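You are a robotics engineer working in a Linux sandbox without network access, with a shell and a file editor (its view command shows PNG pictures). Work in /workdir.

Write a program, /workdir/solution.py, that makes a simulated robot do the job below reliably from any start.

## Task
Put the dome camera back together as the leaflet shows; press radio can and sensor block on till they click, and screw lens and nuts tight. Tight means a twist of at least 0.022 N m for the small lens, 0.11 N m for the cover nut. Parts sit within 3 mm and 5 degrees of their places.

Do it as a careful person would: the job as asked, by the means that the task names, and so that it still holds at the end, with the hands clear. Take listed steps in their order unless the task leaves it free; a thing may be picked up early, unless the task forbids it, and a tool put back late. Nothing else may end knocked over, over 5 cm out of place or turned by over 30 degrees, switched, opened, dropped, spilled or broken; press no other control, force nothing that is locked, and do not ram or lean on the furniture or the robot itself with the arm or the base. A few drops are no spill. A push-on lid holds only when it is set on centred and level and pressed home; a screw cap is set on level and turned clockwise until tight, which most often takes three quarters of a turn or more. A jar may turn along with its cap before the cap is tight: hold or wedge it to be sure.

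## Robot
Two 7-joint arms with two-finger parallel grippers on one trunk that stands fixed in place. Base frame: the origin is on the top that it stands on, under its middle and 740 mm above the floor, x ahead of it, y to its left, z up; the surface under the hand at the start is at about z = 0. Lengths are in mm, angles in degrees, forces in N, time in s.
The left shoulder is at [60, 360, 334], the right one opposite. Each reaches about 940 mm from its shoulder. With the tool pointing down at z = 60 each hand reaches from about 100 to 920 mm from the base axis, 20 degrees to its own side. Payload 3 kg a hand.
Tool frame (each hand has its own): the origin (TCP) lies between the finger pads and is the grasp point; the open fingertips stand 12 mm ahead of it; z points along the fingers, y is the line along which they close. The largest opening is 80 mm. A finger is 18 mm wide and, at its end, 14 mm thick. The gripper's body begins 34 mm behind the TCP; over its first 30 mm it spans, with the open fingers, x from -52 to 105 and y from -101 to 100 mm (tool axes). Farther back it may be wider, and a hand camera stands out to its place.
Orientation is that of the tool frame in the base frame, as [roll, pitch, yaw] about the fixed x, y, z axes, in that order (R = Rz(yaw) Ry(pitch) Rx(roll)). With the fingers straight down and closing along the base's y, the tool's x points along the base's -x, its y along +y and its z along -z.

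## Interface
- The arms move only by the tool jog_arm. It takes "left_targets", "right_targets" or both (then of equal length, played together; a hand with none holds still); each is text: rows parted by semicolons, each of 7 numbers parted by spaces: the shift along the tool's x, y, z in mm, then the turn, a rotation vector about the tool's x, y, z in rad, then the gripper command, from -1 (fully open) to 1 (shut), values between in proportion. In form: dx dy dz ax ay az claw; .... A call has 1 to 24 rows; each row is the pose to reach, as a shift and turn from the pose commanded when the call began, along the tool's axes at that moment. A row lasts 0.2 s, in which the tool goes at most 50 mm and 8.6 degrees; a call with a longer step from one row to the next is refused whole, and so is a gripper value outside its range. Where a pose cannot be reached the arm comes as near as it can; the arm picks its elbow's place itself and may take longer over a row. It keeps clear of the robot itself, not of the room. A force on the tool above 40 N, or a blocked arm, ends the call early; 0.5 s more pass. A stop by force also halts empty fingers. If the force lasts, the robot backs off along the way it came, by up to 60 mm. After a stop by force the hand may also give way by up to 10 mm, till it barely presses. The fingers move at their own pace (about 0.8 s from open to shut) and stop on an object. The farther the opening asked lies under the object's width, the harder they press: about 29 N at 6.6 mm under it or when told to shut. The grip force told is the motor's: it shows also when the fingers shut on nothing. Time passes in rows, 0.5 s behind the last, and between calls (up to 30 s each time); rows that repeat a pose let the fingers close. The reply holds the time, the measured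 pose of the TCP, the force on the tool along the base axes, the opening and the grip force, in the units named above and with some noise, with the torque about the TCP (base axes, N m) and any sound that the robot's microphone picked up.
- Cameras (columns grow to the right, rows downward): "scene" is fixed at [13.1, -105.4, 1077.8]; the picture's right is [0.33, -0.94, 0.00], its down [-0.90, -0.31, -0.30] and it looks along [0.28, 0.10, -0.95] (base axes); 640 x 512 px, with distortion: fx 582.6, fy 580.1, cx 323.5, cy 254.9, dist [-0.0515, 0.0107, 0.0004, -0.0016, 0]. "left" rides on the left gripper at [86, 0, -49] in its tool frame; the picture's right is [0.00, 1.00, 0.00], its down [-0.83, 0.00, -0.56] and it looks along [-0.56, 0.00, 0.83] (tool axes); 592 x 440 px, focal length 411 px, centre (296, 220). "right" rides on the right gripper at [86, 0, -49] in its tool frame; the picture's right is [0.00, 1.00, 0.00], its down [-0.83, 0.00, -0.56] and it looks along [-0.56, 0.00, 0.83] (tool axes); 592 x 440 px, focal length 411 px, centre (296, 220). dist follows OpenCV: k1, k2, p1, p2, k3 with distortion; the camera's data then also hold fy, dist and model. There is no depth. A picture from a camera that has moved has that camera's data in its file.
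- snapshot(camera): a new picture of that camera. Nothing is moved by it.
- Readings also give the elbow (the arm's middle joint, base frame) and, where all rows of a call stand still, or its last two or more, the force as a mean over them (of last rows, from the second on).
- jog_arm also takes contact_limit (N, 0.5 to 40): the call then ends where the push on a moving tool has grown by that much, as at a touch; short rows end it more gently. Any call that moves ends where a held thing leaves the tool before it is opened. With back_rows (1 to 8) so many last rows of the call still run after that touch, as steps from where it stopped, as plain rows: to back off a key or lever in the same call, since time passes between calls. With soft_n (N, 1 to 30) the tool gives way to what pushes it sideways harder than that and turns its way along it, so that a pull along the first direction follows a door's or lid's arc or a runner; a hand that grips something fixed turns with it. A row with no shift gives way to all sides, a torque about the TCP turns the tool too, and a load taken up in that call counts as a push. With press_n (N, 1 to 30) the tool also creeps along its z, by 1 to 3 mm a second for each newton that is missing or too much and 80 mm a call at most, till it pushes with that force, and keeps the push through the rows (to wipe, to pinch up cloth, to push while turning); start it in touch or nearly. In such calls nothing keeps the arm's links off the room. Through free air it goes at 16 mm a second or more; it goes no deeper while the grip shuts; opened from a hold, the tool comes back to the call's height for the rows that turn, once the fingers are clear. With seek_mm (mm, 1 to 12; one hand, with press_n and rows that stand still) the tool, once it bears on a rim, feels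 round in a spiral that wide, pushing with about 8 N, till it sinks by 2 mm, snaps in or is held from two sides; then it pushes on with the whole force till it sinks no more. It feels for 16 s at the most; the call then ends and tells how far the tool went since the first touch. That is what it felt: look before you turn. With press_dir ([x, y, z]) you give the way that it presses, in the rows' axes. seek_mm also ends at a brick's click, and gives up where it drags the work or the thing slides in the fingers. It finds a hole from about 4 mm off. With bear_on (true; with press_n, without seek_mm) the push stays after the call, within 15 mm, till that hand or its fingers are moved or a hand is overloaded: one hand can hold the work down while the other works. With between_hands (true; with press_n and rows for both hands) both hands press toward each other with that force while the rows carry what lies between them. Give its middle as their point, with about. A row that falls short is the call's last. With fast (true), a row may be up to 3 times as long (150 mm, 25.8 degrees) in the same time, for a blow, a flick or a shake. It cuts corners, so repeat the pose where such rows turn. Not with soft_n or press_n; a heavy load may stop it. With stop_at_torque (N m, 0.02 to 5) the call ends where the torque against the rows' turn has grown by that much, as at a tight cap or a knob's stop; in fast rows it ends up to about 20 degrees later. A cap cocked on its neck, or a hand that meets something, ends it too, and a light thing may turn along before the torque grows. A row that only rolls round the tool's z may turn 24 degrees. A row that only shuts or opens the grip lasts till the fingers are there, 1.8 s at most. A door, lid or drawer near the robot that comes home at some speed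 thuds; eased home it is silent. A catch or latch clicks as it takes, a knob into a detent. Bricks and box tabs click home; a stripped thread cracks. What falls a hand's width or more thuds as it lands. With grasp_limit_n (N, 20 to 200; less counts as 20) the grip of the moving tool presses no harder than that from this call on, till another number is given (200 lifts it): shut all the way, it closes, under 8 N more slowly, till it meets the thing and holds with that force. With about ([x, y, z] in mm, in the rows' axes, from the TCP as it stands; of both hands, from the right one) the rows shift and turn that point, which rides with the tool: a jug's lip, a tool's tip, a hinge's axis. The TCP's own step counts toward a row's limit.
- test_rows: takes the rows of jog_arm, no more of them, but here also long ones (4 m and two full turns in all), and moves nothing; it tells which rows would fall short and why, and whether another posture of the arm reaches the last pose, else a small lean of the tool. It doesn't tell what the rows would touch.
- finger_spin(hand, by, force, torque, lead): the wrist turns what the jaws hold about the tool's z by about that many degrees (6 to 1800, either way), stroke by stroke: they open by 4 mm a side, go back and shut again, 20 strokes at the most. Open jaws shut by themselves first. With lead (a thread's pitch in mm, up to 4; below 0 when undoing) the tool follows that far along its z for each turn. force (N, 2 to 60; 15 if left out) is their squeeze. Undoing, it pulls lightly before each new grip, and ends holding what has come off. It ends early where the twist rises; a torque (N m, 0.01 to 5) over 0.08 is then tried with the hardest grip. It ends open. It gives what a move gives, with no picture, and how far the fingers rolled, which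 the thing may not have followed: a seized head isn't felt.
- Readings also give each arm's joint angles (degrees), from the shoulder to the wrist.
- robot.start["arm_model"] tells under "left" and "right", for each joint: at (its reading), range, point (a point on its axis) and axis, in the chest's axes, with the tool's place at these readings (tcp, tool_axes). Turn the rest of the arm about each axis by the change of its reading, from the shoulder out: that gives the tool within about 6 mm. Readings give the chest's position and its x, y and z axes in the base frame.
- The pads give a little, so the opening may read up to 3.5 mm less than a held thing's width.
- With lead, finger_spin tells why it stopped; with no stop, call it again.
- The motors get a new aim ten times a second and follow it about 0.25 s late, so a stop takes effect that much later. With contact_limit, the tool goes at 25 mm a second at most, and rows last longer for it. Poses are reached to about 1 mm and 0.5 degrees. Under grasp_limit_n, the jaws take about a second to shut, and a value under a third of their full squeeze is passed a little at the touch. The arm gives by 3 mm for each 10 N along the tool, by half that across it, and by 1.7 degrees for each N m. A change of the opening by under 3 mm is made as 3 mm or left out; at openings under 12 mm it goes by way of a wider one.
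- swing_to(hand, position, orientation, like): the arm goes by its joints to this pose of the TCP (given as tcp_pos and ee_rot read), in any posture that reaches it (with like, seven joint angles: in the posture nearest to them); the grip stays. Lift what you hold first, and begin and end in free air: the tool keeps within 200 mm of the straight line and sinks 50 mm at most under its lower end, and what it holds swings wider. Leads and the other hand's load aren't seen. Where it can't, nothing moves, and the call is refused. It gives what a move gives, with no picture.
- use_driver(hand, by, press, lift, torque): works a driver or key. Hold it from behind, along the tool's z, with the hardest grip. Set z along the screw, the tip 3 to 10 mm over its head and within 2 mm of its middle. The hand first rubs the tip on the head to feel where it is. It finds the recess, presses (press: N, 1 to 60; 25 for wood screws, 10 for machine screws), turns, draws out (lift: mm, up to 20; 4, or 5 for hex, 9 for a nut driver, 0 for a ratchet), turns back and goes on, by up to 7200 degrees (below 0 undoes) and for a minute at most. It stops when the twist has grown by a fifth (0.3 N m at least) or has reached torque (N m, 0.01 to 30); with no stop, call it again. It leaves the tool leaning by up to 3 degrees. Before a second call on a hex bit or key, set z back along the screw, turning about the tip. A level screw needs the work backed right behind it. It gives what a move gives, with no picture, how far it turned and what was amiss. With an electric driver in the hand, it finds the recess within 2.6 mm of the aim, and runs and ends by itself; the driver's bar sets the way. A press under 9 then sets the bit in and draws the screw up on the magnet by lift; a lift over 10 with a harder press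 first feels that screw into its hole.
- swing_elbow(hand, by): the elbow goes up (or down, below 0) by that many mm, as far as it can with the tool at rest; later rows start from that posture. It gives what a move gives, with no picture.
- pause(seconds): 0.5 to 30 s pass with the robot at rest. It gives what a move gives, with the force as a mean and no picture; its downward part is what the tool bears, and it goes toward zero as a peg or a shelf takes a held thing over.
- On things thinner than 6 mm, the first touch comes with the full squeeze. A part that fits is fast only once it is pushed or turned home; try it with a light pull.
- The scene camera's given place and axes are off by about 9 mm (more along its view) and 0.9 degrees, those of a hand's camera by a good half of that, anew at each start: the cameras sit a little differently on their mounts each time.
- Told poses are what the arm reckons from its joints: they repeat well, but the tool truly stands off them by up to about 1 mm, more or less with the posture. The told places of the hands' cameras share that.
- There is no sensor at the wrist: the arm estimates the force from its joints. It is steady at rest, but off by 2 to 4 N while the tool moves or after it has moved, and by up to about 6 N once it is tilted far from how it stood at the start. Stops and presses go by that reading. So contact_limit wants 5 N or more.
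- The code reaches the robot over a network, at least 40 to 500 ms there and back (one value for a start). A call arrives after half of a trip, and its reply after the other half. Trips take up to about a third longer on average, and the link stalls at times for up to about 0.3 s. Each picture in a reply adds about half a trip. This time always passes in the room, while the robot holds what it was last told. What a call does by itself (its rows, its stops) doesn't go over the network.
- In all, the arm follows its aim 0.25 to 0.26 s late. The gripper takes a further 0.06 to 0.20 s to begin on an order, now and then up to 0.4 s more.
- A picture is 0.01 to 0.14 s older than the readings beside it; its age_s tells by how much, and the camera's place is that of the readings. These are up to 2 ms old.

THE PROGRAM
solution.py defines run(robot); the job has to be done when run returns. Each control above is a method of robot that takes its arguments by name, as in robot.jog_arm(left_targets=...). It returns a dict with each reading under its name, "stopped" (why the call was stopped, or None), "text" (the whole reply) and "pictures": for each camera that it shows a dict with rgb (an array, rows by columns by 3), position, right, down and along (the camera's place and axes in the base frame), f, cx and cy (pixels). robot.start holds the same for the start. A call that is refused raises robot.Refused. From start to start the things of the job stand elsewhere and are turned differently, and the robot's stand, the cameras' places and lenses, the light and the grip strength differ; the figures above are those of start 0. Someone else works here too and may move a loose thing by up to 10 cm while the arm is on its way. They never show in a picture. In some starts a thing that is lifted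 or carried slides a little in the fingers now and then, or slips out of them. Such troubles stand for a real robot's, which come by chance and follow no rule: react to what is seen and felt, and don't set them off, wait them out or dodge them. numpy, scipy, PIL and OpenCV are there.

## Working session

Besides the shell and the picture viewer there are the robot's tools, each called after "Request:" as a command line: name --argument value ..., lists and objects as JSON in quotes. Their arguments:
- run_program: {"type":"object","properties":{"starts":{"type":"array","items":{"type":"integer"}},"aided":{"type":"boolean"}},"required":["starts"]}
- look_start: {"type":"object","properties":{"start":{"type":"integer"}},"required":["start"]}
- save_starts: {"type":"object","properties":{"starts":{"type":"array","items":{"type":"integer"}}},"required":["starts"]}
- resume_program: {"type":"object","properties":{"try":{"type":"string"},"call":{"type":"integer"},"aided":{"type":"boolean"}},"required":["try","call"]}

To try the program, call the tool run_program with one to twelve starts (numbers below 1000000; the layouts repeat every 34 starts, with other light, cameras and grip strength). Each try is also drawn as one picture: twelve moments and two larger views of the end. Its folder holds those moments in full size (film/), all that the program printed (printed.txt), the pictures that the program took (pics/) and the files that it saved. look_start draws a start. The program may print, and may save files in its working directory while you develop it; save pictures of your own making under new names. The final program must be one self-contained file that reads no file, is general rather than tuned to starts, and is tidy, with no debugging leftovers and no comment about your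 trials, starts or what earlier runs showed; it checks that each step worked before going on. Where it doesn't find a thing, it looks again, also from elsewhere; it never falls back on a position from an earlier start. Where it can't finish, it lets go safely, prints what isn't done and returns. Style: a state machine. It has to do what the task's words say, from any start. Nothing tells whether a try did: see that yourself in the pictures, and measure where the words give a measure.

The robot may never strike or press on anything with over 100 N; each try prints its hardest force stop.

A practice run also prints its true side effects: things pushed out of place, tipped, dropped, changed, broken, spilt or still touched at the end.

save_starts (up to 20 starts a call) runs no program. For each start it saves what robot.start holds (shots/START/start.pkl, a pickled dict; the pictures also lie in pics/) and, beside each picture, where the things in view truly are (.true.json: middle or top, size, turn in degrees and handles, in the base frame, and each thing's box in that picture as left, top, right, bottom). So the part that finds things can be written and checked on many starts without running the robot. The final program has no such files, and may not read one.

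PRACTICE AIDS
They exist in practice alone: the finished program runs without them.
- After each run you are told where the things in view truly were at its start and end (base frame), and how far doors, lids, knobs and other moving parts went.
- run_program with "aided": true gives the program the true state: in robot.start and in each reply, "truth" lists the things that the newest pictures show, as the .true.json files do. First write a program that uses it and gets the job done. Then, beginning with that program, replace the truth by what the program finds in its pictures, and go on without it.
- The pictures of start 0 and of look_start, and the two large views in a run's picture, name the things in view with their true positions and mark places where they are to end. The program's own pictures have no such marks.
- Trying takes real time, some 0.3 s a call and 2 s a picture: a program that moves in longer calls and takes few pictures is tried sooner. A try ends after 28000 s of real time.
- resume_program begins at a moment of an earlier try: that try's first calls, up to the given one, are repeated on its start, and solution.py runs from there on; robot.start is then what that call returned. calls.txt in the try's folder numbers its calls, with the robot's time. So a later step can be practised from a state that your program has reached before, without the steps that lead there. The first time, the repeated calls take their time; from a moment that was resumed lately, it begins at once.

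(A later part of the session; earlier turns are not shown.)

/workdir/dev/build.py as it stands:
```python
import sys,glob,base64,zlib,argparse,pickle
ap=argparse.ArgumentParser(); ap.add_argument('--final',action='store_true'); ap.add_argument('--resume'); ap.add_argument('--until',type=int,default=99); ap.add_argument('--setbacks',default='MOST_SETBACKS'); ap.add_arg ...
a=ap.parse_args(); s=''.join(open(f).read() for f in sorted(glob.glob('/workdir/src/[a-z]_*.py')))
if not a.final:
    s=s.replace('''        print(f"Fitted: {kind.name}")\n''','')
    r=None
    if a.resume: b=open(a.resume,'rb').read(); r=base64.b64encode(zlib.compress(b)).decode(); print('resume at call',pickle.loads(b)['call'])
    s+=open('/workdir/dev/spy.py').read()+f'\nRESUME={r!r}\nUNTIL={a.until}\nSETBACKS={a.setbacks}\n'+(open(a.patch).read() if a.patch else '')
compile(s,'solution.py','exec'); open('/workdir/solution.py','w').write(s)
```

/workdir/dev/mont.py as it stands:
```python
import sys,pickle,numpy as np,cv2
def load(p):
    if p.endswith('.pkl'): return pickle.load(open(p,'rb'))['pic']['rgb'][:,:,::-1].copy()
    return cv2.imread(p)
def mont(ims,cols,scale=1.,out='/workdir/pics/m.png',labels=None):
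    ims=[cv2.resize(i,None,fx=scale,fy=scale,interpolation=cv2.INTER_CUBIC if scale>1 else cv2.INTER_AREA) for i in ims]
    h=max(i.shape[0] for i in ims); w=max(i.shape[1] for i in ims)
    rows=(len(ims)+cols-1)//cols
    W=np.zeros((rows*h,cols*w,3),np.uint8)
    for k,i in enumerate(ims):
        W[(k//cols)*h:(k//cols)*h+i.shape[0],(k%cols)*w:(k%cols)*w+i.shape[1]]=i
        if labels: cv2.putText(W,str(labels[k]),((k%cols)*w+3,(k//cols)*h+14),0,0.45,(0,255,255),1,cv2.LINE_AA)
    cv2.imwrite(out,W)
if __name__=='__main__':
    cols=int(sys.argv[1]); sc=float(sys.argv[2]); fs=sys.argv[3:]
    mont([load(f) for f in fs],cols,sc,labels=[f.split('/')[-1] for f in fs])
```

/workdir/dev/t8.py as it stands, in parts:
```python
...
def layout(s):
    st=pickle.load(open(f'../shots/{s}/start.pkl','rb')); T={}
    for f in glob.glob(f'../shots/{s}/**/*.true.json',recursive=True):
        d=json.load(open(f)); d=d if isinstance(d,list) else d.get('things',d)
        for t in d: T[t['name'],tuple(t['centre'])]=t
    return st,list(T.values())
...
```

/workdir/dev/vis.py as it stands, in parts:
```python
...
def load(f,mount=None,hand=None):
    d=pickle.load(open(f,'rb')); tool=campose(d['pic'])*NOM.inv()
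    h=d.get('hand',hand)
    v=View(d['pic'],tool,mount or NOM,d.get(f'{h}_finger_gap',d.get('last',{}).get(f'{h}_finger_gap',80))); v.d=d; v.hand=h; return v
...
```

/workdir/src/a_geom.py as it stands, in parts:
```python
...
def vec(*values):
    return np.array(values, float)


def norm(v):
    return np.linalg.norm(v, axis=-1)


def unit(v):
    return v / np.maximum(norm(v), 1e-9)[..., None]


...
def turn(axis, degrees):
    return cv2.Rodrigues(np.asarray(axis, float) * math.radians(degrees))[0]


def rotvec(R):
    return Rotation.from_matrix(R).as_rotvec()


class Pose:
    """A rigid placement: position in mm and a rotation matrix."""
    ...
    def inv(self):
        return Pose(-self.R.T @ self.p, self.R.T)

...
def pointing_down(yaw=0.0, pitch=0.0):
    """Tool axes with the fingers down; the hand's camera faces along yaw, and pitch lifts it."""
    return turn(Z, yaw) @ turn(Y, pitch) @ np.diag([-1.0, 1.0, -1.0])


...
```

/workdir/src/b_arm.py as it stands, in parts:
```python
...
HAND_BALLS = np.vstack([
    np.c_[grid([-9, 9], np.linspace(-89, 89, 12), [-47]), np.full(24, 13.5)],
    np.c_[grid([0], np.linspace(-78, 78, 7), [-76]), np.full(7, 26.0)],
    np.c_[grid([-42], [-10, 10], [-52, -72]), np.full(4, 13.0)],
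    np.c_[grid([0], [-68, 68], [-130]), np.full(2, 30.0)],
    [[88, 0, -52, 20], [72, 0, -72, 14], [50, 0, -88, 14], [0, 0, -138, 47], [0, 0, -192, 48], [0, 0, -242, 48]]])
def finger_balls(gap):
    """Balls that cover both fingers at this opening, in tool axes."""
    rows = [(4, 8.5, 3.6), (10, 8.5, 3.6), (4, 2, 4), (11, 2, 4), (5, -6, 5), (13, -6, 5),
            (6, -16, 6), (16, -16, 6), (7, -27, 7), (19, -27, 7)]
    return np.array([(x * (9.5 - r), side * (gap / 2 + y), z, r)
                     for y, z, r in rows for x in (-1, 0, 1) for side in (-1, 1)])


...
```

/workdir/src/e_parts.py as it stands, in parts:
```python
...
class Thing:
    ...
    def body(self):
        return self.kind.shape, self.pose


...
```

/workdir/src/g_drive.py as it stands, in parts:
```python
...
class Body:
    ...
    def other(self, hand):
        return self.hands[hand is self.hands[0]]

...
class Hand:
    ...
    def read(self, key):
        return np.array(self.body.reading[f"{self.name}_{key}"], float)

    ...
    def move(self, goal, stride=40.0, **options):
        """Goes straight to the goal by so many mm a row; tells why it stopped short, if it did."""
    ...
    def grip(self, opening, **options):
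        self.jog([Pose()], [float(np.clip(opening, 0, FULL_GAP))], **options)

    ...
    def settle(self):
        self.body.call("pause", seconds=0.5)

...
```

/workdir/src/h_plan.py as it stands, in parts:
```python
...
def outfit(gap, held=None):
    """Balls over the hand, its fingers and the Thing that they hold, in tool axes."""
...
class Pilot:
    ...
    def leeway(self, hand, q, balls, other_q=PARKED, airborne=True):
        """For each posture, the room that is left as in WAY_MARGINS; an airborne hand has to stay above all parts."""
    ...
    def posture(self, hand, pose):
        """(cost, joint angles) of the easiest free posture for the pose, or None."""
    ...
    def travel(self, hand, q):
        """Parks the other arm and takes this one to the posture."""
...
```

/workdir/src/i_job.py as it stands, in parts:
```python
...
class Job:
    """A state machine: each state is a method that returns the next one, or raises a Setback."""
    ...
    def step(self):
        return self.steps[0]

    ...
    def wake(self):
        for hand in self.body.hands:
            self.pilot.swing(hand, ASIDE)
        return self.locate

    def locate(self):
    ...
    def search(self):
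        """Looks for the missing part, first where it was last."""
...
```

```bash
cd /workdir/dev; cat > t36.py <<'E'
from t8 import *
out=[]
for s in range(34):
    st,T=layout(s)
    for t in T:
        c=np.array(t['centre']); r=np.hypot(c[0]-60,abs(c[1])-360); rp=np.hypot(c[0],c[1])
        if r<185 or rp<150: out.append((round(r),s,t['name'],t['centre'],t['yaw'],t['tilt'],round(rp)))
for o in sorted(out): print(*o)
E
python3 t36.py; grep -h "test_rows" -A3 ../runs/*/log.txt | head -20; ls p_*.py
```

```text
112 18 desiccant block [166.0, 324.0, 6.0] 173.0 0 364
115 17 brass spacer [95.0, -250.0, 10.0] -86.0 0 267
120 23 desiccant block [174.0, 324.0, 9.0] -146.0 90 368
129 31 desiccant block [174.0, 299.0, 6.0] -97.0 0 346
130 13 power board [146.0, 262.0, 7.0] -100.0 0 300
132 8 brass spacer [191.0, 342.0, 18.0] -116.0 0 392
132 11 cover nut [101.0, -235.0, 7.0] 32.0 0 256
132 29 desiccant block [192.0, 362.0, 14.0] 18.0 0 410
135 3 brass spacer [195.0, 358.0, 18.0] -54.0 0 408
136 32 cover nut [192.0, -326.0, 15.0] -67.0 0 378
138 0 desiccant block [184.0, 299.0, 12.0] -134.0 23 351
140 32 desiccant block [179.0, -287.0, 11.0] 97.0 19 338
141 15 brass spacer [181.0, 288.0, 10.0] 99.0 0 340
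141 25 cover nut [200.0, -342.0, 15.0] -55.0 0 396
141 26 cover nut [201.0, -354.0, 15.0] -93.0 0 407
142 7 cover nut [195.0, -315.0, 15.0] 59.0 0 370
142 21 desiccant block [17.0, 225.0, 6.0] 24.0 0 226
144 8 desiccant block [173.0, 271.0, 6.0] -159.0 0 322
145 1 cover nut [149.0, -246.0, 7.0] -133.0 0 288
147 21 power board [181.0, 276.0, 13.0] 128.0 13 330
151 31 cover nut [201.0, -305.0, 15.0] 64.0 0 365
152 16 power board [158.0, -244.0, 7.0] -65.0 0 291
153 7 brass spacer [192.0, 283.0, 18.0] -144.0 0 342
153 11 power board [157.0, 242.0, 7.0] 13.0 0 288
155 16 brass spacer [15.0, 212.0, 10.0] 95.0 0 213
156 5 power board [174.0, -254.0, 12.0] -28.0 11 308
156 16 cover nut [212.0, -326.0, 15.0] -112.0 0 389
158 0 brass spacer [211.0, 405.0, 18.0] -118.0 0 457
159 2 power board [194.0, 274.0, 15.0] 49.0 0 336
159 7 power board [148.0, 228.0, 7.0] -96.0 0 272
161 8 brass spacer [139.0, 220.0, 10.0] 3.0 0 260
161 33 brass spacer [194.0, 271.0, 18.0] -157.0 0 333
162 31 power board [167.0, 238.0, 11.0] 59.0 10 291
163 18 power board [159.0, 231.0, 7.0] 0.0 0 280
164 20 cover nut [162.0, -231.0, 7.0] -125.0 0 282
165 6 cover nut [220.0, -320.0, 15.0] 85.0 0 388
165 7 brass spacer [221.0, 325.0, 18.0] -76.0 0 393
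165 10 power board [183.0, 250.0, 13.0] -127.0 15 310
166 24 cover nut [14.0, -201.0, 7.0] 111.0 0 201
166 28 brass spacer [160.0, 227.0, 10.0] -6.0 0 278
166 33 brass spacer [214.0, 423.0, 18.0] 9.0 0 474
167 3 power board [170.0, 234.0, 7.0] 85.0 0 289
167 30 cover nut [55.0, -193.0, 7.0] 139.0 0 201
168 3 cover nut [86.0, -194.0, 7.0] -64.0 0 212
169 12 desiccant block [153.0, 219.0, 14.0] 71.0 0 267
170 5 brass spacer [160.0, 222.0, 10.0] 36.0 0 274
170 20 brass spacer [110.0, 198.0, 10.0] -152.0 0 227
174 4 brass spacer [117.0, 196.0, 10.0] 151.0 0 228
175 13 desiccant block [137.0, -203.0, 6.0] 165.0 0 245
175 29 brass spacer [234.0, 338.0, 18.0] -178.0 0 411
176 27 brass spacer [221.0, 288.0, 18.0] 59.0 0 363
177 12 brass spacer [210.0, 266.0, 18.0] -74.0 0 339
179 10 brass spacer [231.0, 413.0, 18.0] 65.0 0 473
180 10 desiccant block [231.0, 304.0, 14.0] 79.0 0 382
181 15 cover nut [228.0, -293.0, 15.0] 90.0 0 371
181 17 infrared ring [195.0, -240.0, 18.0] -90.0 0 309
181 27 power board [181.0, 226.0, 13.0] 52.0 13 290
181 30 infrared ring [195.0, -240.0, 18.0] -90.0 0 309
182 2 brass spacer [174.0, 218.0, 6.0] 91.0 90 279
182 22 brass spacer [219.0, 272.0, 18.0] -30.0 0 349
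183 14 brass spacer [206.0, 250.0, 18.0] 118.0 0 324
278 11 desiccant block [112.0, -87.0, 6.0] -127.0 0 142
278 14 desiccant block [110.0, 87.0, 6.0] -42.0 0 140
282 30 brass spacer [19.0, 81.0, 10.0] 53.0 0 83
283 17 desiccant block [98.0, 80.0, 6.0] -121.0 0 127
332 12 brass spacer [121.0, -34.0, 10.0] 17.0 0 126
334 30 power board [131.0, -34.0, 12.0] 75.0 17 135
356 24 cover nut [123.0, -10.0, 7.0] -154.0 0 123
357 25 brass spacer [141.0, 12.0, 10.0] -155.0 0 142
p_jit.py
p_self.py
```

```bash
cd /workdir/dev; cat > p_rows.py <<'E'
def run(robot):
    _N['model'] = robot.start['arm_model']; J = _N['job'] = Job(robot); J.wake(); J.locate(); P = J.pilot
    rng = np.random.default_rng(int(abs(J.room.board.p[1])*100)+int(abs(robot.start['right_tcp_pos'][0]*10))); D = []
    def row(step, gap): return " ".join(f"{v:.4f}" for v in (*step.p, *rotvec(step.R), 1 - 2*gap/80))
    for hand, own in ((1,1),(0,0),(0,1),(1,0)):
      hand = J.body.hands[hand]; S = (hand if own else J.body.other(hand)).arm.shoulder; n = 0
      for k in range(100):
        if n >= 6: break
        az0 = rng.uniform(-20, 90) if own else rng.uniform(20, 90)
        u = turn(Z, az0*-np.sign(S[1])) @ X; yaw0 = rng.uniform(0, 360)
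        start = Pose(S*(1,1,0) + u*330 + 200*Z, pointing_down(yaw0, 0)); f = P.posture(hand, start)
        if not f or f[0] > 150 or P.leeway(hand, f[1], outfit(80)).min() < 5: continue
        gap = rng.choice([25, 45])
        try: P.travel(hand, f[1]); hand.grip(gap)
        except Setback as e: continue
        n += 1; here = hand.pose
        for i in range(45):
            u = turn(Z, (az0 + rng.uniform(-25, 25))*-np.sign(S[1])) @ X
            yaw = yaw0 + rng.uniform(-70, 70); inward = (turn(Z, yaw) @ X) @ -u
            pitch = rng.choice([0, 12, 24, 36, 48, 56] if inward > 0.3 else [0, -12, -24, -30] if inward < -0.3 else [0, -24, 24, 48])
            R = pointing_down(yaw, pitch) @ turn(X, rng.choice([0, 0, 0, 14, -14])); z = rng.choice([14, 22, 30, 45, 70, 110])
            a, b = (Pose(S*(1,1,0) + u*r + z*Z, R) for r in (290, 60))
            r = robot.test_rows(**{hand.name + '_targets': row(here.inv()*a, gap) + '; ' + row(here.inv()*b, gap)})
            D.append((hand.name, own, gap, hand.q, S, a.p, b.p, R, r['text']))
            if len(D) < 3: print({k: v for k, v in r.items() if k != 'pictures'})
        pickle.dump((_N['model'], robot.start['chest position'], robot.start['chest axes'], D), open('rows.pkl', 'wb'))
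    print(len(D), time.time() - _N['t0'])
E
python3 build.py --patch p_rows.py
```

```text
(no output)
```

Request:
run_program --starts '[1,9]' --aided true

```text
start 1: the program ran to its end; ended at 239 s after 1136 calls; force stops 0; side effects: none; picture: runs/022_start1/film.png
truly, at the start (base frame, mm): power board middle [281.0, -15.0, 15.0], turned -42.0 degrees; desiccant block middle [195.0, 84.0, 14.0], turned -162.0 degrees; small loudspeaker middle [444.0, -151.0, 14.0], turned -47.0 degrees; brass spacer middle [183.0, -147.0, 10.0], turned -170.0 degrees; brass spacer middle [154.0, 71.0, 10.0], turned -160.0 degrees; brass spacer middle [291.0, 213.0, 18.0], turned 43.0 degrees; camera mainboard middle [339.0, 100.0, 20.0], turned -90.0 degrees; infrared ring middle [245.0, -290.0, 18.0], turned -90.0 degrees; lens hood middle [310.0, -399.0, 13.0], turned -122.0 degrees; black liner middle [385.0, -300.0, 20.0], turned -90.0 degrees; clear bubble middle [466.0, -291.0, 27.0], turned -100.0 degrees; dome cover middle [462.0, -500.0, 30.0], turned 119.0 degrees; radio can middle [367.0, -27.0, 14.0], turned -124.0 degrees; sensor block middle [471.0, 63.0, 19.0], turned -63.0 degrees; small lens middle [337.0, 211.0, 17.0], turned -22.0 degrees; cover nut middle [149.0, -246.0, 7.0], turned -133.0 degrees
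truly, at the end (base frame, mm): power board middle [281.0, -15.0, 15.0], turned -42.0 degrees; desiccant block middle [195.0, 84.0, 14.0], turned -162.0 degrees; small loudspeaker middle [444.0, -151.0, 14.0], turned -47.0 degrees; brass spacer middle [291.0, 213.0, 18.0], turned 43.0 degrees; camera mainboard middle [339.0, 100.0, 20.0], turned -90.0 degrees; infrared ring middle [245.0, -290.0, 18.0], turned -90.0 degrees; lens hood middle [310.0, -399.0, 13.0], turned -122.0 degrees; black liner middle [385.0, -300.0, 20.0], turned -90.0 degrees; clear bubble middle [466.0, -291.0, 27.0], turned -100.0 degrees; dome cover middle [462.0, -500.0, 30.0], turned 119.0 degrees; radio can middle [367.0, -27.0, 14.0], turned -124.0 degrees; sensor block middle [471.0, 63.0, 19.0], turned -63.0 degrees; small lens middle [337.0, 211.0, 17.0], turned -22.0 degrees; cover nut middle [149.0, -246.0, 7.0], turned -133.0 degrees; cover nut middle [299.0, -554.0, 15.0], turned -113.0 degrees; cover nut middle [275.0, -462.0, 15.0], turned 146.0 degrees
 mm and 3.0 degrees; no clear posture reaches the last pose from here)", 'right hand would fall short': "row 1, 2 (row 1: the arm would meet the robot's body; short by 117.0 mm and 3.0 degrees; no clear posture reaches the last pose from here)", 'truth': [{'name': 'power board', 'centre': [281.0, -15.0, 15.0], 'size': [48.0, 30.0, 13.0], 'yaw': -42.0, 'tilt': 0, 'foot_top_z': [8.0, 22.0]}, {'name': 'desiccant block', 'centre': [195.0, 84.0, 14.0], 'size': [18.0, 30.0, 12.0], 'yaw': -162.0, 'tilt': 0, 'foot_top_z': [8.0, 20.0]}, {'name': 'small loudspeaker', 'centre': [444.0, -151.0, 14.0], 'size': [27.0, 27.0, 12.0], 'yaw': -47.0, 'tilt': 0, 'foot_top_z': [8.0, 20.0]}, {'name': 'brass spacer', 'centre': [183.0, -147.0, 10.0], 'size':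 [13.0, 13.0, 20.0], 'yaw': -170.0, 'tilt': 0, 'foot_top_z': [0.0, 20.0]}, {'name': 'brass spacer', 'centre': [154.0, 71.0, 10.0], 'size': [13.0, 13.0, 20.0], 'yaw': -160.0, 'tilt': 0, 'foot_top_z': [0.0, 20.0]}, {'name': 'brass spacer', 'centre': [291.0, 213.0, 18.0], 'size': [13.0, 13.0, 20.0], 'yaw': 43.0, 'tilt': 0, 'foot_top_z': [8.0, 28.0]}, {'name': 'camera mainboard', 'centre': [339.0, 100.0, 20.0], 'size': [114.0, 118.0, 11.0], 'yaw': -90.0, 'tilt': 0, 'foot_top_z': [15.0, 26.0]}, {'name': 'infrared ring', 'centre': [245.0, -290.0, 18.0], 'size': [42.0, 42.0, 6.0], 'yaw': -90.0, 'tilt': 0, 'foot_top_z': [15.0, 21.0]}, {'name': 'lens hood', 'centre': [310.0, -399.0, 13.0], 'size': [28.0, 28.0, 9.0], 'yaw': -122.0, 'tilt': 0, 'foot_top_z': [8.0, 17.0]}, {'name': 'black liner', 'centre': [385.0, -300.0, 20.0], 'size': [58.0, 58.0, 23.0], 'yaw': -90.0, 'tilt': 0, 'foot_top_z': [8.0, 31.0]}, {'name': 'clear bubble', 'centre': [466.0, -291.0, 27.0], 'size': [60.0, 60.0, 39.0], 'yaw': -100.0, 'tilt': 0, 'foot_top_z': [8.0, 47.0]}, {'name': 'dome cover', 'centre': [462.0, -500.0, 30.0], 'size': [156.0, 156.0, 44.0], 'yaw': 119.0, 'tilt': 0, 'foot_top_z': [8.0, 52.0]}, {'name': 'radio can', 'centre': [367.0, -27.0, 14.0], 'size': [18.0, 12.0, 13.0], 'yaw': -124.0, 'tilt': 0, 'foot_top_z': [8.0, 21.0]}, {'name': 'sensor block', 'centre': [471.0, 63.0, 19.0], 'size': [28.0, 28.0, 21.0], 'yaw': -63.0, 'tilt': 0, 'foot_top_z': [8.0, 29.0]}, {'name': 'small lens', 'centre': [337.0, 211.0, 17.0], 'size': [18.0, 18.0, 18.0], 'yaw': -22.0, 'tilt': 0, 'foot_top_z': [8.0, 26.0]}, {'name': 'cover nut', 'centre': [149.0, -246.0, 7.0], 'size': [20.0, 19.0, 14.0], 'yaw': -133.0, 'tilt': 0, 'foot_top_z': [0.0, 14.0]}]}
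1080 726.9076209068298

start 9: the program ran to its end; ended at 196 s after 1136 calls; force stops 0; side effects: none; picture: runs/022_start9/film.png
truly, at the start (base frame, mm): power board middle [177.0, 70.0, 12.0], turned -71.0 degrees; desiccant block middle [192.0, -109.0, 14.0], turned 81.0 degrees; small loudspeaker middle [465.0, -115.0, 14.0], turned 129.0 degrees; brass spacer middle [237.0, 55.0, 18.0], turned -17.0 degrees; brass spacer middle [128.0, 134.0, 10.0], turned 7.0 degrees; brass spacer middle [312.0, 310.0, 18.0], turned 26.0 degrees; camera mainboard middle [339.0, 200.0, 20.0], turned -90.0 degrees; infrared ring middle [245.0, -190.0, 18.0], turned -90.0 degrees; lens hood middle [501.0, -333.0, 13.0], turned 44.0 degrees; black liner middle [440.0, -20.0, 20.0], turned -152.0 degrees; clear bubble middle [470.0, -200.0, 27.0], turned -90.0 degrees; dome cover middle [385.0, -345.0, 30.0], turned -90.0 degrees; radio can middle [479.0, 127.0, 14.0], turned -60.0 degrees; sensor block middle [356.0, 96.0, 19.0], turned -14.0 degrees; small lens middle [493.0, 232.0, 17.0], turned 98.0 degrees; cover nut middle [197.0, -217.0, 15.0], turned 139.0 degrees
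truly, at the end (base frame, mm): power board middle [177.0, 70.0, 12.0], turned -71.0 degrees; desiccant block middle [192.0, -109.0, 14.0], turned 81.0 degrees; small loudspeaker middle [465.0, -115.0, 14.0], turned 129.0 degrees; brass spacer middle [237.0, 55.0, 18.0], turned -17.0 degrees; brass spacer middle [128.0, 134.0, 10.0], turned 7.0 degrees; brass spacer middle [312.0, 310.0, 18.0], turned 26.0 degrees; camera mainboard middle [339.0, 200.0, 20.0], turned -90.0 degrees; infrared ring middle [245.0, -190.0, 18.0], turned -90.0 degrees; black liner middle [440.0, -20.0, 20.0], turned -152.0 degrees; sensor block middle [356.0, 96.0, 19.0], turned -14.0 degrees; cover nut middle [197.0, -217.0, 15.0], turned 139.0 degrees; cover nut middle [152.0, -195.0, 7.0], turned -118.0 degrees; cover nut middle [232.0, -322.0, 15.0], turned 48.0 degrees; dome base middle [300.0, -55.0, 38.0], turned -90.0 degrees; green kit board middle [355.0, -55.0, 10.0], turned -90.0 degrees; dome camera leaflet middle [625.0, -55.0, 133.0], turned -90.0 degrees
hort by 148.0 mm and 0.0 degrees; no clear posture reaches the last pose from here)", 'right hand would fall short': "row 2 (row 2: the arm would meet the robot's body; short by 148.0 mm and 0.0 degrees; no clear posture reaches the last pose from here)", 'truth': [{'name': 'power board', 'centre': [177.0, 70.0, 12.0], 'size': [48.0, 30.0, 13.0], 'yaw': -71.0, 'tilt': 13, 'foot_top_z': [0.0, 24.0]}, {'name': 'desiccant block', 'centre': [192.0, -109.0, 14.0], 'size': [18.0, 30.0, 12.0], 'yaw': 81.0, 'tilt': 0, 'foot_top_z': [8.0, 20.0]}, {'name': 'small loudspeaker', 'centre': [465.0, -115.0, 14.0], 'size': [27.0, 27.0, 12.0], 'yaw': 129.0, 'tilt': 0, 'foot_top_z': [8.0, 20.0]}, {'name': 'brass spacer', 'centre': [237.0, 55.0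, 18.0], 'size': [13.0, 13.0, 20.0], 'yaw': -17.0, 'tilt': 0, 'foot_top_z': [8.0, 28.0]}, {'name': 'brass spacer', 'centre': [128.0, 134.0, 10.0], 'size': [13.0, 13.0, 20.0], 'yaw': 7.0, 'tilt': 0, 'foot_top_z': [0.0, 20.0]}, {'name': 'brass spacer', 'centre': [312.0, 310.0, 18.0], 'size': [13.0, 13.0, 20.0], 'yaw': 26.0, 'tilt': 0, 'foot_top_z': [8.0, 28.0]}, {'name': 'camera mainboard', 'centre': [339.0, 200.0, 20.0], 'size': [114.0, 118.0, 11.0], 'yaw': -90.0, 'tilt': 0, 'foot_top_z': [15.0, 26.0]}, {'name': 'infrared ring', 'centre': [245.0, -190.0, 18.0], 'size': [42.0, 42.0, 6.0], 'yaw': -90.0, 'tilt': 0, 'foot_top_z': [15.0, 21.0]}, {'name': 'lens hood', 'centre': [501.0, -333.0, 13.0], 'size': [28.0, 28.0, 9.0], 'yaw': 44.0, 'tilt': 0, 'foot_top_z': [8.0, 17.0]}, {'name': 'black liner', 'centre': [440.0, -20.0, 20.0], 'size': [58.0, 58.0, 23.0], 'yaw': -152.0, 'tilt': 0, 'foot_top_z': [8.0, 31.0]}, {'name': 'clear bubble', 'centre': [470.0, -200.0, 27.0], 'size': [60.0, 60.0, 39.0], 'yaw': -90.0, 'tilt': 0, 'foot_top_z': [8.0, 47.0]}, {'name': 'dome cover', 'centre': [385.0, -345.0, 30.0], 'size': [156.0, 156.0, 44.0], 'yaw': -90.0, 'tilt': 0, 'foot_top_z': [8.0, 52.0]}, {'name': 'radio can', 'centre': [479.0, 127.0, 14.0], 'size': [18.0, 12.0, 13.0], 'yaw': -60.0, 'tilt': 0, 'foot_top_z': [8.0, 21.0]}, {'name': 'sensor block', 'centre': [356.0, 96.0, 19.0], 'size': [28.0, 28.0, 21.0], 'yaw': -14.0, 'tilt': 0, 'foot_top_z': [8.0, 29.0]}, {'name': 'small lens', 'centre': [493.0, 232.0, 17.0], 'size': [18.0, 18.0, 18.0], 'yaw': 98.0, 'tilt': 0, 'foot_top_z': [8.0, 26.0]}, {'name': 'cover nut', 'centre': [197.0, -217.0, 15.0], 'size': [20.0, 19.0, 14.0], 'yaw': 139.0, 'tilt': 0, 'foot_top_z': [8.0, 22.0]}]}
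1080 713.0681753158569
```

```bash
cd /workdir/dev; python3 build.py; cat > t37.py <<'E'
from vis import *
import re
from collections import Counter
rows=[];C=Counter()
for s in (1,9):
    model,cp,ca,D=pickle.load(open(f'../runs/022_start{s}/rows.pkl','rb'))
    for name,own,gap,q,S,a,b,R,text in D:
        m=re.search(r'would fall short: (row [\d, ]+) \(row (\d): ([^;]*); short by ([\d.]+) mm and ([\d.]+) deg',text)
        if not m: C['none']+=1; continue
        C[own,m[2],re.sub(r'[\d, ]+',' ',m[3])]+=1
        if m[2]=='2' and "robot's body" in m[3]:
            p=b+unit(a-b)*float(m[4]); rows.append((own,gap,Pose(p-S*(1,1,0),R),float(m[5]),name,q))
pickle.dump([(o,g,P.p,P.R,d,n,q) for o,g,P,d,n,q in rows],open('/tmp/rows.pkl','wb'))
for k,v in C.most_common(): print(k,v)
print(D[0][-1])
links=[(334-drop,r) for drop, r in ((320, 80), (280, 72), (240, 66), (200, 62), (160, 60), (120, 60), (70, 60))]
zs,rs=np.array(links,float).T
by={}
for own,gap,P,deg,name,q in rows:
    B=outfit(gap); c=P(B[:,:3]); d=np.hypot(norm(c[:,:2])[:,None],c[:,2:3]-zs)-rs-B[:,3:4]
    i,j=np.unravel_index(d.argmin(),d.shape); grp='fing' if i>=len(HAND_BALLS) else 'front' if i<24 else 'mid' if i<31 else 'back' if i<35 else 'ear' if i<37 else 'cam%d'%i
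    by.setdefault((grp,int(j),own),[]).append(d.min())
for k in sorted(by):
    if len(by[k])>3: print(k,len(by[k]),np.percentile(by[k],[0,10,50,90,100]).round())
E
python3 t37.py
```

```text
(0, '2', "the arm would meet the robot's body") 753
(1, '2', "the arm would meet the robot's body") 567
(1, '2', 'joint at its end ( is at the shoulder)') 331
(0, '1', "the arm would meet the robot's body") 146
(0, '2', 'the arm would meet the other arm') 128
(1, '1', "the arm would meet the robot's body") 109
(1, '1', 'joint at its end ( is at the shoulder)') 72
(0, '1', 'joint at its end ( is at the shoulder)') 25
(0, '1', 'the arm is stretched') 20
(0, '2', 'the arm is stretched') 3
(0, '1', 'the arm would meet the other arm') 3
(0, '2', 'joint at its end ( is at the shoulder)') 2
(1, '1', "the arm can't take that pose from this posture") 1
right hand would fall short: row 2 (row 2: joint 4 at its end (1 is at the shoulder); short by 173.0 mm and 0.0 degrees; no clear posture reaches the last pose from here)
('back', 1, 0) 7 [30. 31. 33. 35. 37.]
('back', 1, 1) 4 [28. 31. 37. 47. 51.]
('back', 2, 0) 6 [37. 37. 39. 41. 41.]
('cam37', 0, 0) 23 [ 28.  29.  36.  42. 100.]
('cam37', 0, 1) 23 [21. 29. 36. 38. 50.]
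('cam37', 1, 0) 67 [ 28.  33.  37.  42. 100.]
('cam37', 1, 1) 29 [27. 31. 37. 44. 56.]
('cam37', 2, 0) 37 [ 36.  37.  43.  47. 118.]
('cam37', 2, 1) 11 [37. 39. 44. 62. 68.]
('cam37', 3, 0) 13 [35. 40. 45. 48. 51.]
('cam41', 6, 0) 4 [27. 29. 36. 40. 41.]
('cam42', 4, 0) 5 [23. 25. 30. 34. 37.]
('cam42', 4, 1) 5 [26. 27. 31. 34. 34.]
('cam42', 5, 0) 46 [-1.  4. 13. 33. 69.]
('cam42', 5, 1) 28 [ 5. 10. 19. 36. 43.]
('cam42', 6, 0) 67 [ -6.   6.  25.  44. 101.]
('cam42', 6, 1) 69 [ 7. 22. 38. 67. 91.]
('ear', 2, 0) 26 [25. 28. 34. 42. 43.]
('ear', 2, 1) 39 [17. 25. 31. 38. 40.]
('ear', 3, 0) 50 [21. 29. 38. 44. 49.]
('ear', 3, 1) 65 [21. 27. 38. 47. 61.]
('ear', 4, 0) 31 [16. 27. 37. 45. 46.]
('ear', 4, 1) 25 [30. 37. 46. 72. 78.]
('ear', 5, 0) 31 [17. 23. 31. 41. 43.]
('ear', 5, 1) 10 [ 27.  49.  77. 129. 129.]
('front', 0, 0) 43 [ 26.  28.  32.  41. 124.]
('front', 0, 1) 42 [19. 26. 30. 36. 95.]
('front', 1, 0) 146 [ 28.  31.  34.  40. 102.]
('front', 1, 1) 139 [ 24.  29.  34.  40. 121.]
('front', 2, 0) 46 [36. 37. 39. 42. 44.]
('front', 2, 1) 23 [33. 34. 36. 47. 62.]
('front', 3, 0) 34 [ 37.  40.  42.  43. 127.]
('front', 3, 1) 7 [33. 37. 41. 62. 68.]
('front', 4, 0) 7 [ 7. 15. 22. 30. 35.]
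('front', 4, 1) 4 [39. 39. 55. 85. 92.]
('mid', 1, 0) 14 [28. 30. 38. 42. 42.]
('mid', 1, 1) 21 [20. 25. 32. 41. 54.]
('mid', 2, 0) 11 [36. 36. 38. 47. 98.]
('mid', 2, 1) 9 [34. 36. 38. 45. 45.]
('mid', 3, 0) 11 [38. 40. 41. 44. 46.]
('mid', 4, 0) 15 [34. 38. 41. 42. 43.]
```

```bash
cd /workdir/dev; cat > t38.py <<'E'
from vis import *
rows=[(o,g,Pose(p,R),d,n,q) for o,g,p,R,d,n,q in pickle.load(open('/tmp/rows.pkl','rb'))]
by={};A=[]
for own,gap,P,deg,name,q in rows:
    B=HAND_BALLS; c=P(B[:,:3]); d=norm(c[:,:2])-B[:,3]
    i=d.argmin(); grp='front' if i<24 else 'mid' if i<31 else 'back' if i<35 else 'ear' if i<37 else 'cam%d'%i
    fb=finger_balls(gap); df=(norm(P(fb[:,:3])[:,:2])-fb[:,3]).min()
    side=(1 if name=='left' else -1)*(1 if own else -1)
    az=math.degrees(math.atan2(-side*c[i,1],c[i,0]))
    by.setdefault((grp,int(c[i,2]//40*40)),[]).append(d.min()); A.append((i,c[i,2],az,d.min(),df,deg,own,math.degrees(math.acos(-P.R[2,2]))))
for k in sorted(by):
    if len(by[k])>3: print(k,len(by[k]),np.percentile(by[k],[0,10,50,90,100]).round())
A=np.array(A)
for lo in range(-60,130,20):
    m=(A[:,0]<31)&(A[:,2]>=lo)&(A[:,2]<lo+20)
    if m.sum()>3: print('az',lo,m.sum(),np.percentile(A[m,3],[0,10,50,90]).round())
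print('finger dist',np.percentile(A[:,4],[0,1,5,10,50]))
for lo in (0,10,20,30,44,52):
    m=(A[:,0]<31)&(A[:,7]>=lo-1)&(A[:,7]<lo+8)
    if m.sum()>3: print('pitch',lo,m.sum(),np.percentile(A[m,3],[0,10,50,90]).round())
for i in range(31):
    m=A[:,0]==i
    if m.sum()>3: print(HAND_BALLS[i],m.sum(),np.percentile(A[m,3],[0,10,50,90]).round())
E
python3 t38.py
```

```text
('back', 40) 7 [101. 102. 104. 113. 122.]
('back', 80) 4 [ 97.  99. 103. 103. 103.]
('back', 120) 4 [101. 101. 103. 194. 232.]
('cam37', 40) 91 [ 97. 104. 109. 112. 178.]
('cam37', 80) 66 [ 99. 103. 108. 112. 164.]
('cam37', 120) 21 [ 97. 102. 108. 111. 182.]
('cam42', 120) 4 [86. 89. 95. 98. 98.]
('cam42', 160) 13 [83. 86. 90. 96. 98.]
('cam42', 200) 86 [ 59.  65.  77. 100. 129.]
('cam42', 240) 125 [ 52.  70.  91. 115. 161.]
('cam42', 280) 24 [ 64.  80.  98. 136. 154.]
('cam42', 320) 10 [ 72.  77.  88. 112. 139.]
('ear', 80) 54 [ 80.  91.  97. 104. 107.]
('ear', 120) 205 [ 83.  92. 101. 107. 167.]
('ear', 160) 97 [ 75.  90. 101. 115. 135.]
('ear', 200) 28 [ 81.  82.  95. 138. 188.]
('front', 40) 144 [ 92. 101. 104. 106. 198.]
('front', 80) 109 [ 94. 101. 103. 106. 192.]
('front', 120) 42 [ 94.  99. 103. 115. 188.]
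('front', 160) 12 [ 67.  80.  90. 126. 152.]
('mid', 40) 23 [ 92.  96. 103. 105. 138.]
('mid', 80) 94 [ 97. 101. 104. 107. 139.]
('mid', 120) 25 [ 99. 101. 103. 107. 108.]
('mid', 160) 19 [ 84.  94. 102. 136. 181.]
az -40 13 [93. 95. 97. 98.]
az -20 27 [ 96.  99. 101. 112.]
az 0 68 [ 83. 100. 102. 106.]
az 20 121 [ 95. 101. 104. 106.]
az 40 135 [ 67. 101. 104. 107.]
az 60 85 [ 97. 102. 104. 107.]
az 80 16 [ 98.  99. 103. 107.]
finger dist [112.76 132.46 141.42 148.43 168.51]
pitch 0 106 [ 98. 101. 104. 106.]
pitch 10 47 [ 97. 102. 104. 107.]
pitch 20 153 [ 80.  99. 103. 105.]
pitch 30 27 [ 95. 101. 104. 120.]
pitch 44 98 [ 92.  98. 103. 104.]
pitch 52 19 [ 98. 100. 103. 112.]
[ -9.  -89.  -47.   13.5] 51 [ 67. 101. 104. 106.]
[ -9.   89.  -47.   13.5] 63 [ 80. 101. 103. 105.]
[  9.  -89.  -47.   13.5] 103 [ 82. 101. 104. 105.]
[  9.   89.  -47.   13.5] 92 [ 83.  99. 103. 107.]
[  0. -78. -76.  26.] 68 [ 84. 100. 104. 107.]
[  0.  78. -76.  26.] 93 [ 92.  99. 103. 106.]
```

```bash
cd /workdir/dev; cat > t38.py <<'E'
from vis import *
rows=[(o,g,Pose(p,R),d,n,q) for o,g,p,R,d,n,q in pickle.load(open('/tmp/rows.pkl','rb'))]
A=[]
for own,gap,P,deg,name,q in rows:
    B=HAND_BALLS; c=P(B[:,:3]); d=norm(c[:,:2])-B[:,3]
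    for i in (37,31+int(d[31:35].argmin())):
        n=P.R.T@unit(-c[i]*(1,1,0)); others=np.delete(d,[i] if i==37 else range(31,35))[:].copy()
        A.append((i==37,math.degrees(math.atan2(n[2],abs(n[0]))),math.degrees(math.asin(n[1])),d[i],others[:30].min(),c[i,2],np.sign(n[0])))
A=np.array(A)
for cam in (1,0):
  print('cam' if cam else 'back')
  for lo in range(-40,70,10):
    for y0,y1 in ((0,20),(20,40),(40,70)):
        m=(A[:,0]==cam)&(A[:,1]>=lo)&(A[:,1]<lo+10)&(np.abs(A[:,2])>=y0)&(np.abs(A[:,2])<y1)&(A[:,6]==(1 if cam else -1))&(A[:,3]<125)
        if m.sum(): print(lo,y0,m.sum(),np.sort(A[m,3]).round()[:14], 'free-of-others', np.sort(A[m&(A[:,4]>109),3]).round()[:8])
E
python3 t38.py
```

```text
cam
-40 0 2 [112. 112.] free-of-others [112. 112.]
-40 20 1 [115.] free-of-others [115.]
-40 40 3 [107. 108. 114.] free-of-others [107. 108. 114.]
-30 0 23 [109. 109. 111. 111. 111. 112. 112. 112. 112. 112. 112. 112. 113. 113.] free-of-others [109. 109. 111. 111. 111. 112. 112. 112.]
-30 20 32 [103. 109. 110. 110. 111. 112. 112. 112. 112. 113. 113. 113. 113. 113.] free-of-others [103. 109. 110. 110. 111. 112. 112. 112.]
-30 40 20 [108. 108. 108. 109. 109. 110. 110. 110. 111. 113. 114. 114. 115. 117.] free-of-others [108. 108. 108. 109. 109. 110. 110. 110.]
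-20 0 30 [105. 106. 106. 108. 109. 109. 110. 110. 110. 110. 110. 110. 111. 111.] free-of-others [105. 106. 106. 108. 109. 109. 110. 110.]
-20 20 24 [108. 108. 109. 109. 110. 111. 111. 111. 111. 111. 111. 111. 112. 112.] free-of-others [108. 108. 109. 109. 110. 111. 111. 111.]
-20 40 19 [ 97. 101. 102. 103. 103. 104. 105. 107. 107. 107. 108. 108. 109. 109.] free-of-others [ 97. 102. 103. 104. 105. 107. 107. 107.]
-10 0 14 [103. 104. 106. 106. 106. 108. 108. 108. 109. 109. 109. 110. 110. 111.] free-of-others [103. 104. 106. 106. 106. 108. 108. 108.]
-10 20 9 [108. 108. 109. 109. 109. 110. 111. 112. 112.] free-of-others [108. 108. 109. 109. 109. 110. 111. 112.]
-10 40 5 [106. 110. 114. 114. 121.] free-of-others [106. 114. 114. 121.]
0 0 20 [102. 103. 106. 106. 106. 106. 106. 106. 106. 107. 107. 108. 108. 108.] free-of-others [102. 103. 106. 106. 106. 106. 106. 106.]
0 20 21 [104. 105. 105. 106. 106. 106. 106. 107. 107. 108. 108. 108. 108. 109.] free-of-others [104. 105. 105. 106. 106. 106. 106. 107.]
0 40 33 [101. 101. 101. 102. 102. 102. 103. 103. 103. 104. 104. 105. 105. 105.] free-of-others [101. 101. 101. 102. 102. 103. 103. 103.]
10 40 5 [ 99. 100. 100. 101. 105.] free-of-others [100. 100. 101. 105.]
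20 40 2 [ 97. 110.] free-of-others [110.]
40 40 1 [102.] free-of-others []
back
-30 0 5 [104. 122. 123. 123. 124.] free-of-others [104. 122. 123. 123. 124.]
-30 20 1 [118.] free-of-others [118.]
-30 40 1 [122.] free-of-others [122.]
-20 0 12 [ 99. 103. 106. 106. 106. 106. 108. 108. 109. 114. 115. 120.] free-of-others [ 99. 103. 106. 106. 106. 106. 108. 108.]
-20 20 6 [106. 107. 114. 115. 116. 122.] free-of-others [106. 107. 114. 115. 116. 122.]
-20 40 10 [104. 111. 112. 114. 114. 117. 117. 121. 125. 125.] free-of-others [112. 121. 125. 125.]
-10 0 2 [ 98. 104.] free-of-others [ 98. 104.]
-10 20 3 [106. 106. 109.] free-of-others [106. 106. 109.]
0 0 10 [ 90.  97. 101. 101. 103. 103. 103. 103. 103. 122.] free-of-others [ 90.  97. 101. 101. 103. 103. 103. 103.]
0 20 6 [ 78. 103. 103. 103. 104. 108.] free-of-others [103. 103. 104. 108.]
0 40 10 [107. 110. 117. 117. 118. 120. 120. 121. 122. 124.] free-of-others [117.]
10 40 2 [104. 107.] free-of-others []
```

```bash
cd /workdir/dev; cat > p_rows.py <<'E'
def run(robot):
    _N['model'] = robot.start['arm_model']; J = _N['job'] = Job(robot); J.wake(); J.locate(); P = J.pilot
    rng = np.random.default_rng(5+int(abs(J.room.board.p[1])*100)+int(abs(robot.start['right_tcp_pos'][0]*10))); D = []
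    def row(step, gap): return " ".join(f"{v:.4f}" for v in (*step.p, *rotvec(step.R), 1 - 2*gap/80))
    if J.room.board.p[1] < -100:
        hand = J.body.hands[0]
        for pitch, roll, gap in ((0,0,25),(-24,0,25),(-30,0,25),(-36,0,25),(-45,0,25),(-60,0,25),(48,0,25),(54,0,25),(60,0,25),(68,0,25),(0,30,25),(-30,14,25),(54,14,25),(0,14,80),(0,14,25)):
            for yaw in (0, 180, 30, -30, 150, -150):
                pose = Pose((470, 430, 140), pointing_down(yaw) @ turn(X, roll) @ turn(Y, -pitch)); f = P.posture(hand, pose)
                if f and f[0] < 120: break
            P.travel(hand, f[1]); hand.grip(gap); B = outfit(gap); low = (pose(B[:, :3])[:, 2] - B[:, 3]); k = low.argmin(); z = 140 - low.min()
            hand.move(Pose((470, 430, z + 12), pose.R), 20); why = hand.move(Pose((470, 430, z - 25), pose.R), 1.6, contact_limit=5); hand.settle()
            print(pitch, roll, gap, 'cam z %.0f' % (pose.R[2] @ vec(88, 0, -52)), 'ball', k, 'model %.1f' % z, 'touch %.1f' % hand.pose.p[2], hand.read('wrist_force'), bool(why))
            hand.move(pose, 30)
    for hand, own in ((1,1),(0,0),(0,1),(1,0)):
      hand = J.body.hands[hand]; S = (hand if own else J.body.other(hand)).arm.shoulder; n = 0
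      for k in range(100):
        if n >= 4: break
        az0 = rng.uniform(-10, 90) if own else rng.uniform(40, 90)
        u = turn(Z, az0*-np.sign(S[1])) @ X; cam_in = n % 2; yaw0 = math.degrees(math.atan2(u[1], u[0])) + 180*(not cam_in)
        start = Pose(S*(1,1,0) + u*300 + 150*Z, pointing_down(yaw0, 40 if cam_in else -24)); f = P.posture(hand, start)
        if not f or f[0] > 150 or P.leeway(hand, f[1], outfit(80)).min() < 5: continue
        gap = rng.choice([25, 45])
        try: P.travel(hand, f[1]); hand.grip(gap)
        except Setback as e: continue
        n += 1; here = hand.pose
        for i in range(36):
            az = (az0 + rng.uniform(-20, 20))*-np.sign(S[1]); u = turn(Z, az) @ X
            yaw = az + 180*(not cam_in) + rng.uniform(-60, 60)*rng.uniform()
            pitch = rng.choice([24, 36, 48, 54, 60] if cam_in else [-12, -24, -30, -36])
            R = pointing_down(yaw, pitch) @ turn(X, rng.choice([0, 0, 0, 0, 14, -14])); z = rng.choice([14, 22, 30, 70, 110])
            a, b = (Pose(S*(1,1,0) + u*r + z*Z, R) for r in (230, 60))
            r = robot.test_rows(**{hand.name + '_targets': row(here.inv()*a, gap) + '; ' + row(here.inv()*b, gap)})
            D.append((hand.name, own, gap, hand.q, S, a.p, b.p, R, r['text']))
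        pickle.dump((_N['model'], robot.start['chest position'], robot.start['chest axes'], D), open('rows.pkl', 'wb'))
    print(len(D), time.time() - _N['t0'])
E
python3 - <<'E'
from vis import *
print(pointing_down(0,30)@vec(88,0,-52), (pointing_down(0)@turn(Y,30))@vec(88,0,-52), pointing_down(0,30)[:,2])
E

```

```text
[-50.21   0.    89.03] [-50.21   0.    89.03] [-0.5   0.   -0.87]
```

```bash
cd /workdir/dev; sed -i 's/turn(Y, -pitch)/turn(Y, pitch)/' p_rows.py; python3 build.py --patch p_rows.py
```

```text
(no output)
```

Request:
run_program --starts '[1,9]' --aided true

```text
start 1: the program ran to its end; ended at 338 s after 717 calls; force stops 1, the hardest at 40 N; side effects: none; picture: runs/023_start1/film.png
truly, at the start (base frame, mm): power board middle [281.0, -15.0, 15.0], turned -42.0 degrees; desiccant block middle [195.0, 84.0, 14.0], turned -162.0 degrees; small loudspeaker middle [444.0, -151.0, 14.0], turned -47.0 degrees; brass spacer middle [183.0, -147.0, 10.0], turned -170.0 degrees; brass spacer middle [154.0, 71.0, 10.0], turned -160.0 degrees; brass spacer middle [291.0, 213.0, 18.0], turned 43.0 degrees; camera mainboard middle [339.0, 100.0, 20.0], turned -90.0 degrees; infrared ring middle [245.0, -290.0, 18.0], turned -90.0 degrees; lens hood middle [310.0, -399.0, 13.0], turned -122.0 degrees; black liner middle [385.0, -300.0, 20.0], turned -90.0 degrees; clear bubble middle [466.0, -291.0, 27.0], turned -100.0 degrees; dome cover middle [462.0, -500.0, 30.0], turned 119.0 degrees; radio can middle [367.0, -27.0, 14.0], turned -124.0 degrees; sensor block middle [471.0, 63.0, 19.0], turned -63.0 degrees; small lens middle [337.0, 211.0, 17.0], turned -22.0 degrees; cover nut middle [149.0, -246.0,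 7.0], turned -133.0 degrees
truly, at the end (base frame, mm): desiccant block middle [195.0, 84.0, 14.0], turned -162.0 degrees; small loudspeaker middle [444.0, -151.0, 14.0], turned -47.0 degrees; brass spacer middle [154.0, 71.0, 10.0], turned -160.0 degrees; brass spacer middle [291.0, 213.0, 18.0], turned 43.0 degrees; camera mainboard middle [339.0, 100.0, 20.0], turned -90.0 degrees; infrared ring middle [245.0, -290.0, 18.0], turned -90.0 degrees; radio can middle [367.0, -27.0, 14.0], turned -124.0 degrees; sensor block middle [471.0, 63.0, 19.0], turned -63.0 degrees; small lens middle [337.0, 211.0, 17.0], turned -22.0 degrees; cover nut middle [149.0, -246.0, 7.0], turned -133.0 degrees; dome base middle [300.0, -155.0, 38.0], turned -90.0 degrees; green kit board middle [355.0, -155.0, 10.0], turned -90.0 degrees
0 0 25 cam z 52 ball 43 model 12.1 touch 12.3 [-0.4  1.6  1.7] True
-24 0 25 cam z 12 ball 47 model 13.8 touch 14.7 [-0.9  0.5  0.9] True
-30 0 25 cam z 1 ball 37 model 19.0 touch 61.5 [-0.4  1.5  1.6] True
-36 0 25 cam z -10 ball 37 model 29.7 touch 16.4 [-1.5 -0.1  0.1] True
-45 0 25 cam z -25 ball 37 model 45.5 touch 33.1 [-1.6  0.1  0.1] True
-60 0 25 cam z -50 ball 37 model 70.2 touch 59.7 [-1.5 -0.4  1.1] True
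48 0 25 cam z 100 ball 43 model 13.7 touch 14.8 [-2.   0.5  1.6] True
54 0 25 cam z 102 ball 31 model 16.4 touch 15.5 [-1.9  0.1  1.7] True
60 0 25 cam z 102 ball 31 model 23.4 touch 22.5 [-1.8 -0.8  0.9] True
68 0 25 cam z 101 ball 31 model 32.5 touch 31.6 [-2.2  0.4  0.9] True
0 30 25 cam z 45 ball 50 model 22.2 touch 24.3 [-0.2  1.9  0.8] True
-30 14 25 cam z 1 ball 54 model 19.0 touch 21.0 [-0.6  1.   1.3] True
54 14 25 cam z 99 ball 33 model 18.7 touch 20.2 [-2.2 -1.   1.6] True
0 14 80 cam z 50 ball 50 model 23.9 touch 22.6 [-0.9  1.1  1.8] True
0 14 25 cam z 50 ball 50 model 17.3 touch 18.4 [-1.4  1.8  1.5] True
576 551.2909915447235

start 9: the program ran to its end; ended at 140 s after 620 calls; force stops 0; side effects: none; picture: runs/023_start9/film.png
truly, at the start (base frame, mm): power board middle [177.0, 70.0, 12.0], turned -71.0 degrees; desiccant block middle [192.0, -109.0, 14.0], turned 81.0 degrees; small loudspeaker middle [465.0, -115.0, 14.0], turned 129.0 degrees; brass spacer middle [237.0, 55.0, 18.0], turned -17.0 degrees; brass spacer middle [128.0, 134.0, 10.0], turned 7.0 degrees; brass spacer middle [312.0, 310.0, 18.0], turned 26.0 degrees; camera mainboard middle [339.0, 200.0, 20.0], turned -90.0 degrees; infrared ring middle [245.0, -190.0, 18.0], turned -90.0 degrees; lens hood middle [501.0, -333.0, 13.0], turned 44.0 degrees; black liner middle [440.0, -20.0, 20.0], turned -152.0 degrees; clear bubble middle [470.0, -200.0, 27.0], turned -90.0 degrees; dome cover middle [385.0, -345.0, 30.0], turned -90.0 degrees; radio can middle [479.0, 127.0, 14.0], turned -60.0 degrees; sensor block middle [356.0, 96.0, 19.0], turned -14.0 degrees; small lens middle [493.0, 232.0, 17.0], turned 98.0 degrees; cover nut middle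 [197.0, -217.0, 15.0], turned 139.0 degrees
truly, at the end (base frame, mm): power board middle [177.0, 70.0, 12.0], turned -71.0 degrees; desiccant block middle [192.0, -109.0, 14.0], turned 81.0 degrees; brass spacer middle [237.0, 55.0, 18.0], turned -17.0 degrees; brass spacer middle [128.0, 134.0, 10.0], turned 7.0 degrees; brass spacer middle [312.0, 310.0, 18.0], turned 26.0 degrees; camera mainboard middle [339.0, 200.0, 20.0], turned -90.0 degrees; infrared ring middle [245.0, -190.0, 18.0], turned -90.0 degrees; dome cover middle [385.0, -345.0, 30.0], turned -90.0 degrees; radio can middle [479.0, 127.0, 14.0], turned -60.0 degrees; sensor block middle [356.0, 96.0, 19.0], turned -14.0 degrees; small lens middle [493.0, 232.0, 17.0], turned 98.0 degrees; cover nut middle [197.0, -217.0, 15.0], turned 139.0 degrees; cover nut middle [152.0, -195.0, 7.0], turned -118.0 degrees; cover nut middle [232.0, -322.0, 15.0], turned 48.0 degrees; green kit board middle [355.0, -55.0, 10.0], turned -90.0 degrees
576 341.19943404197693
```

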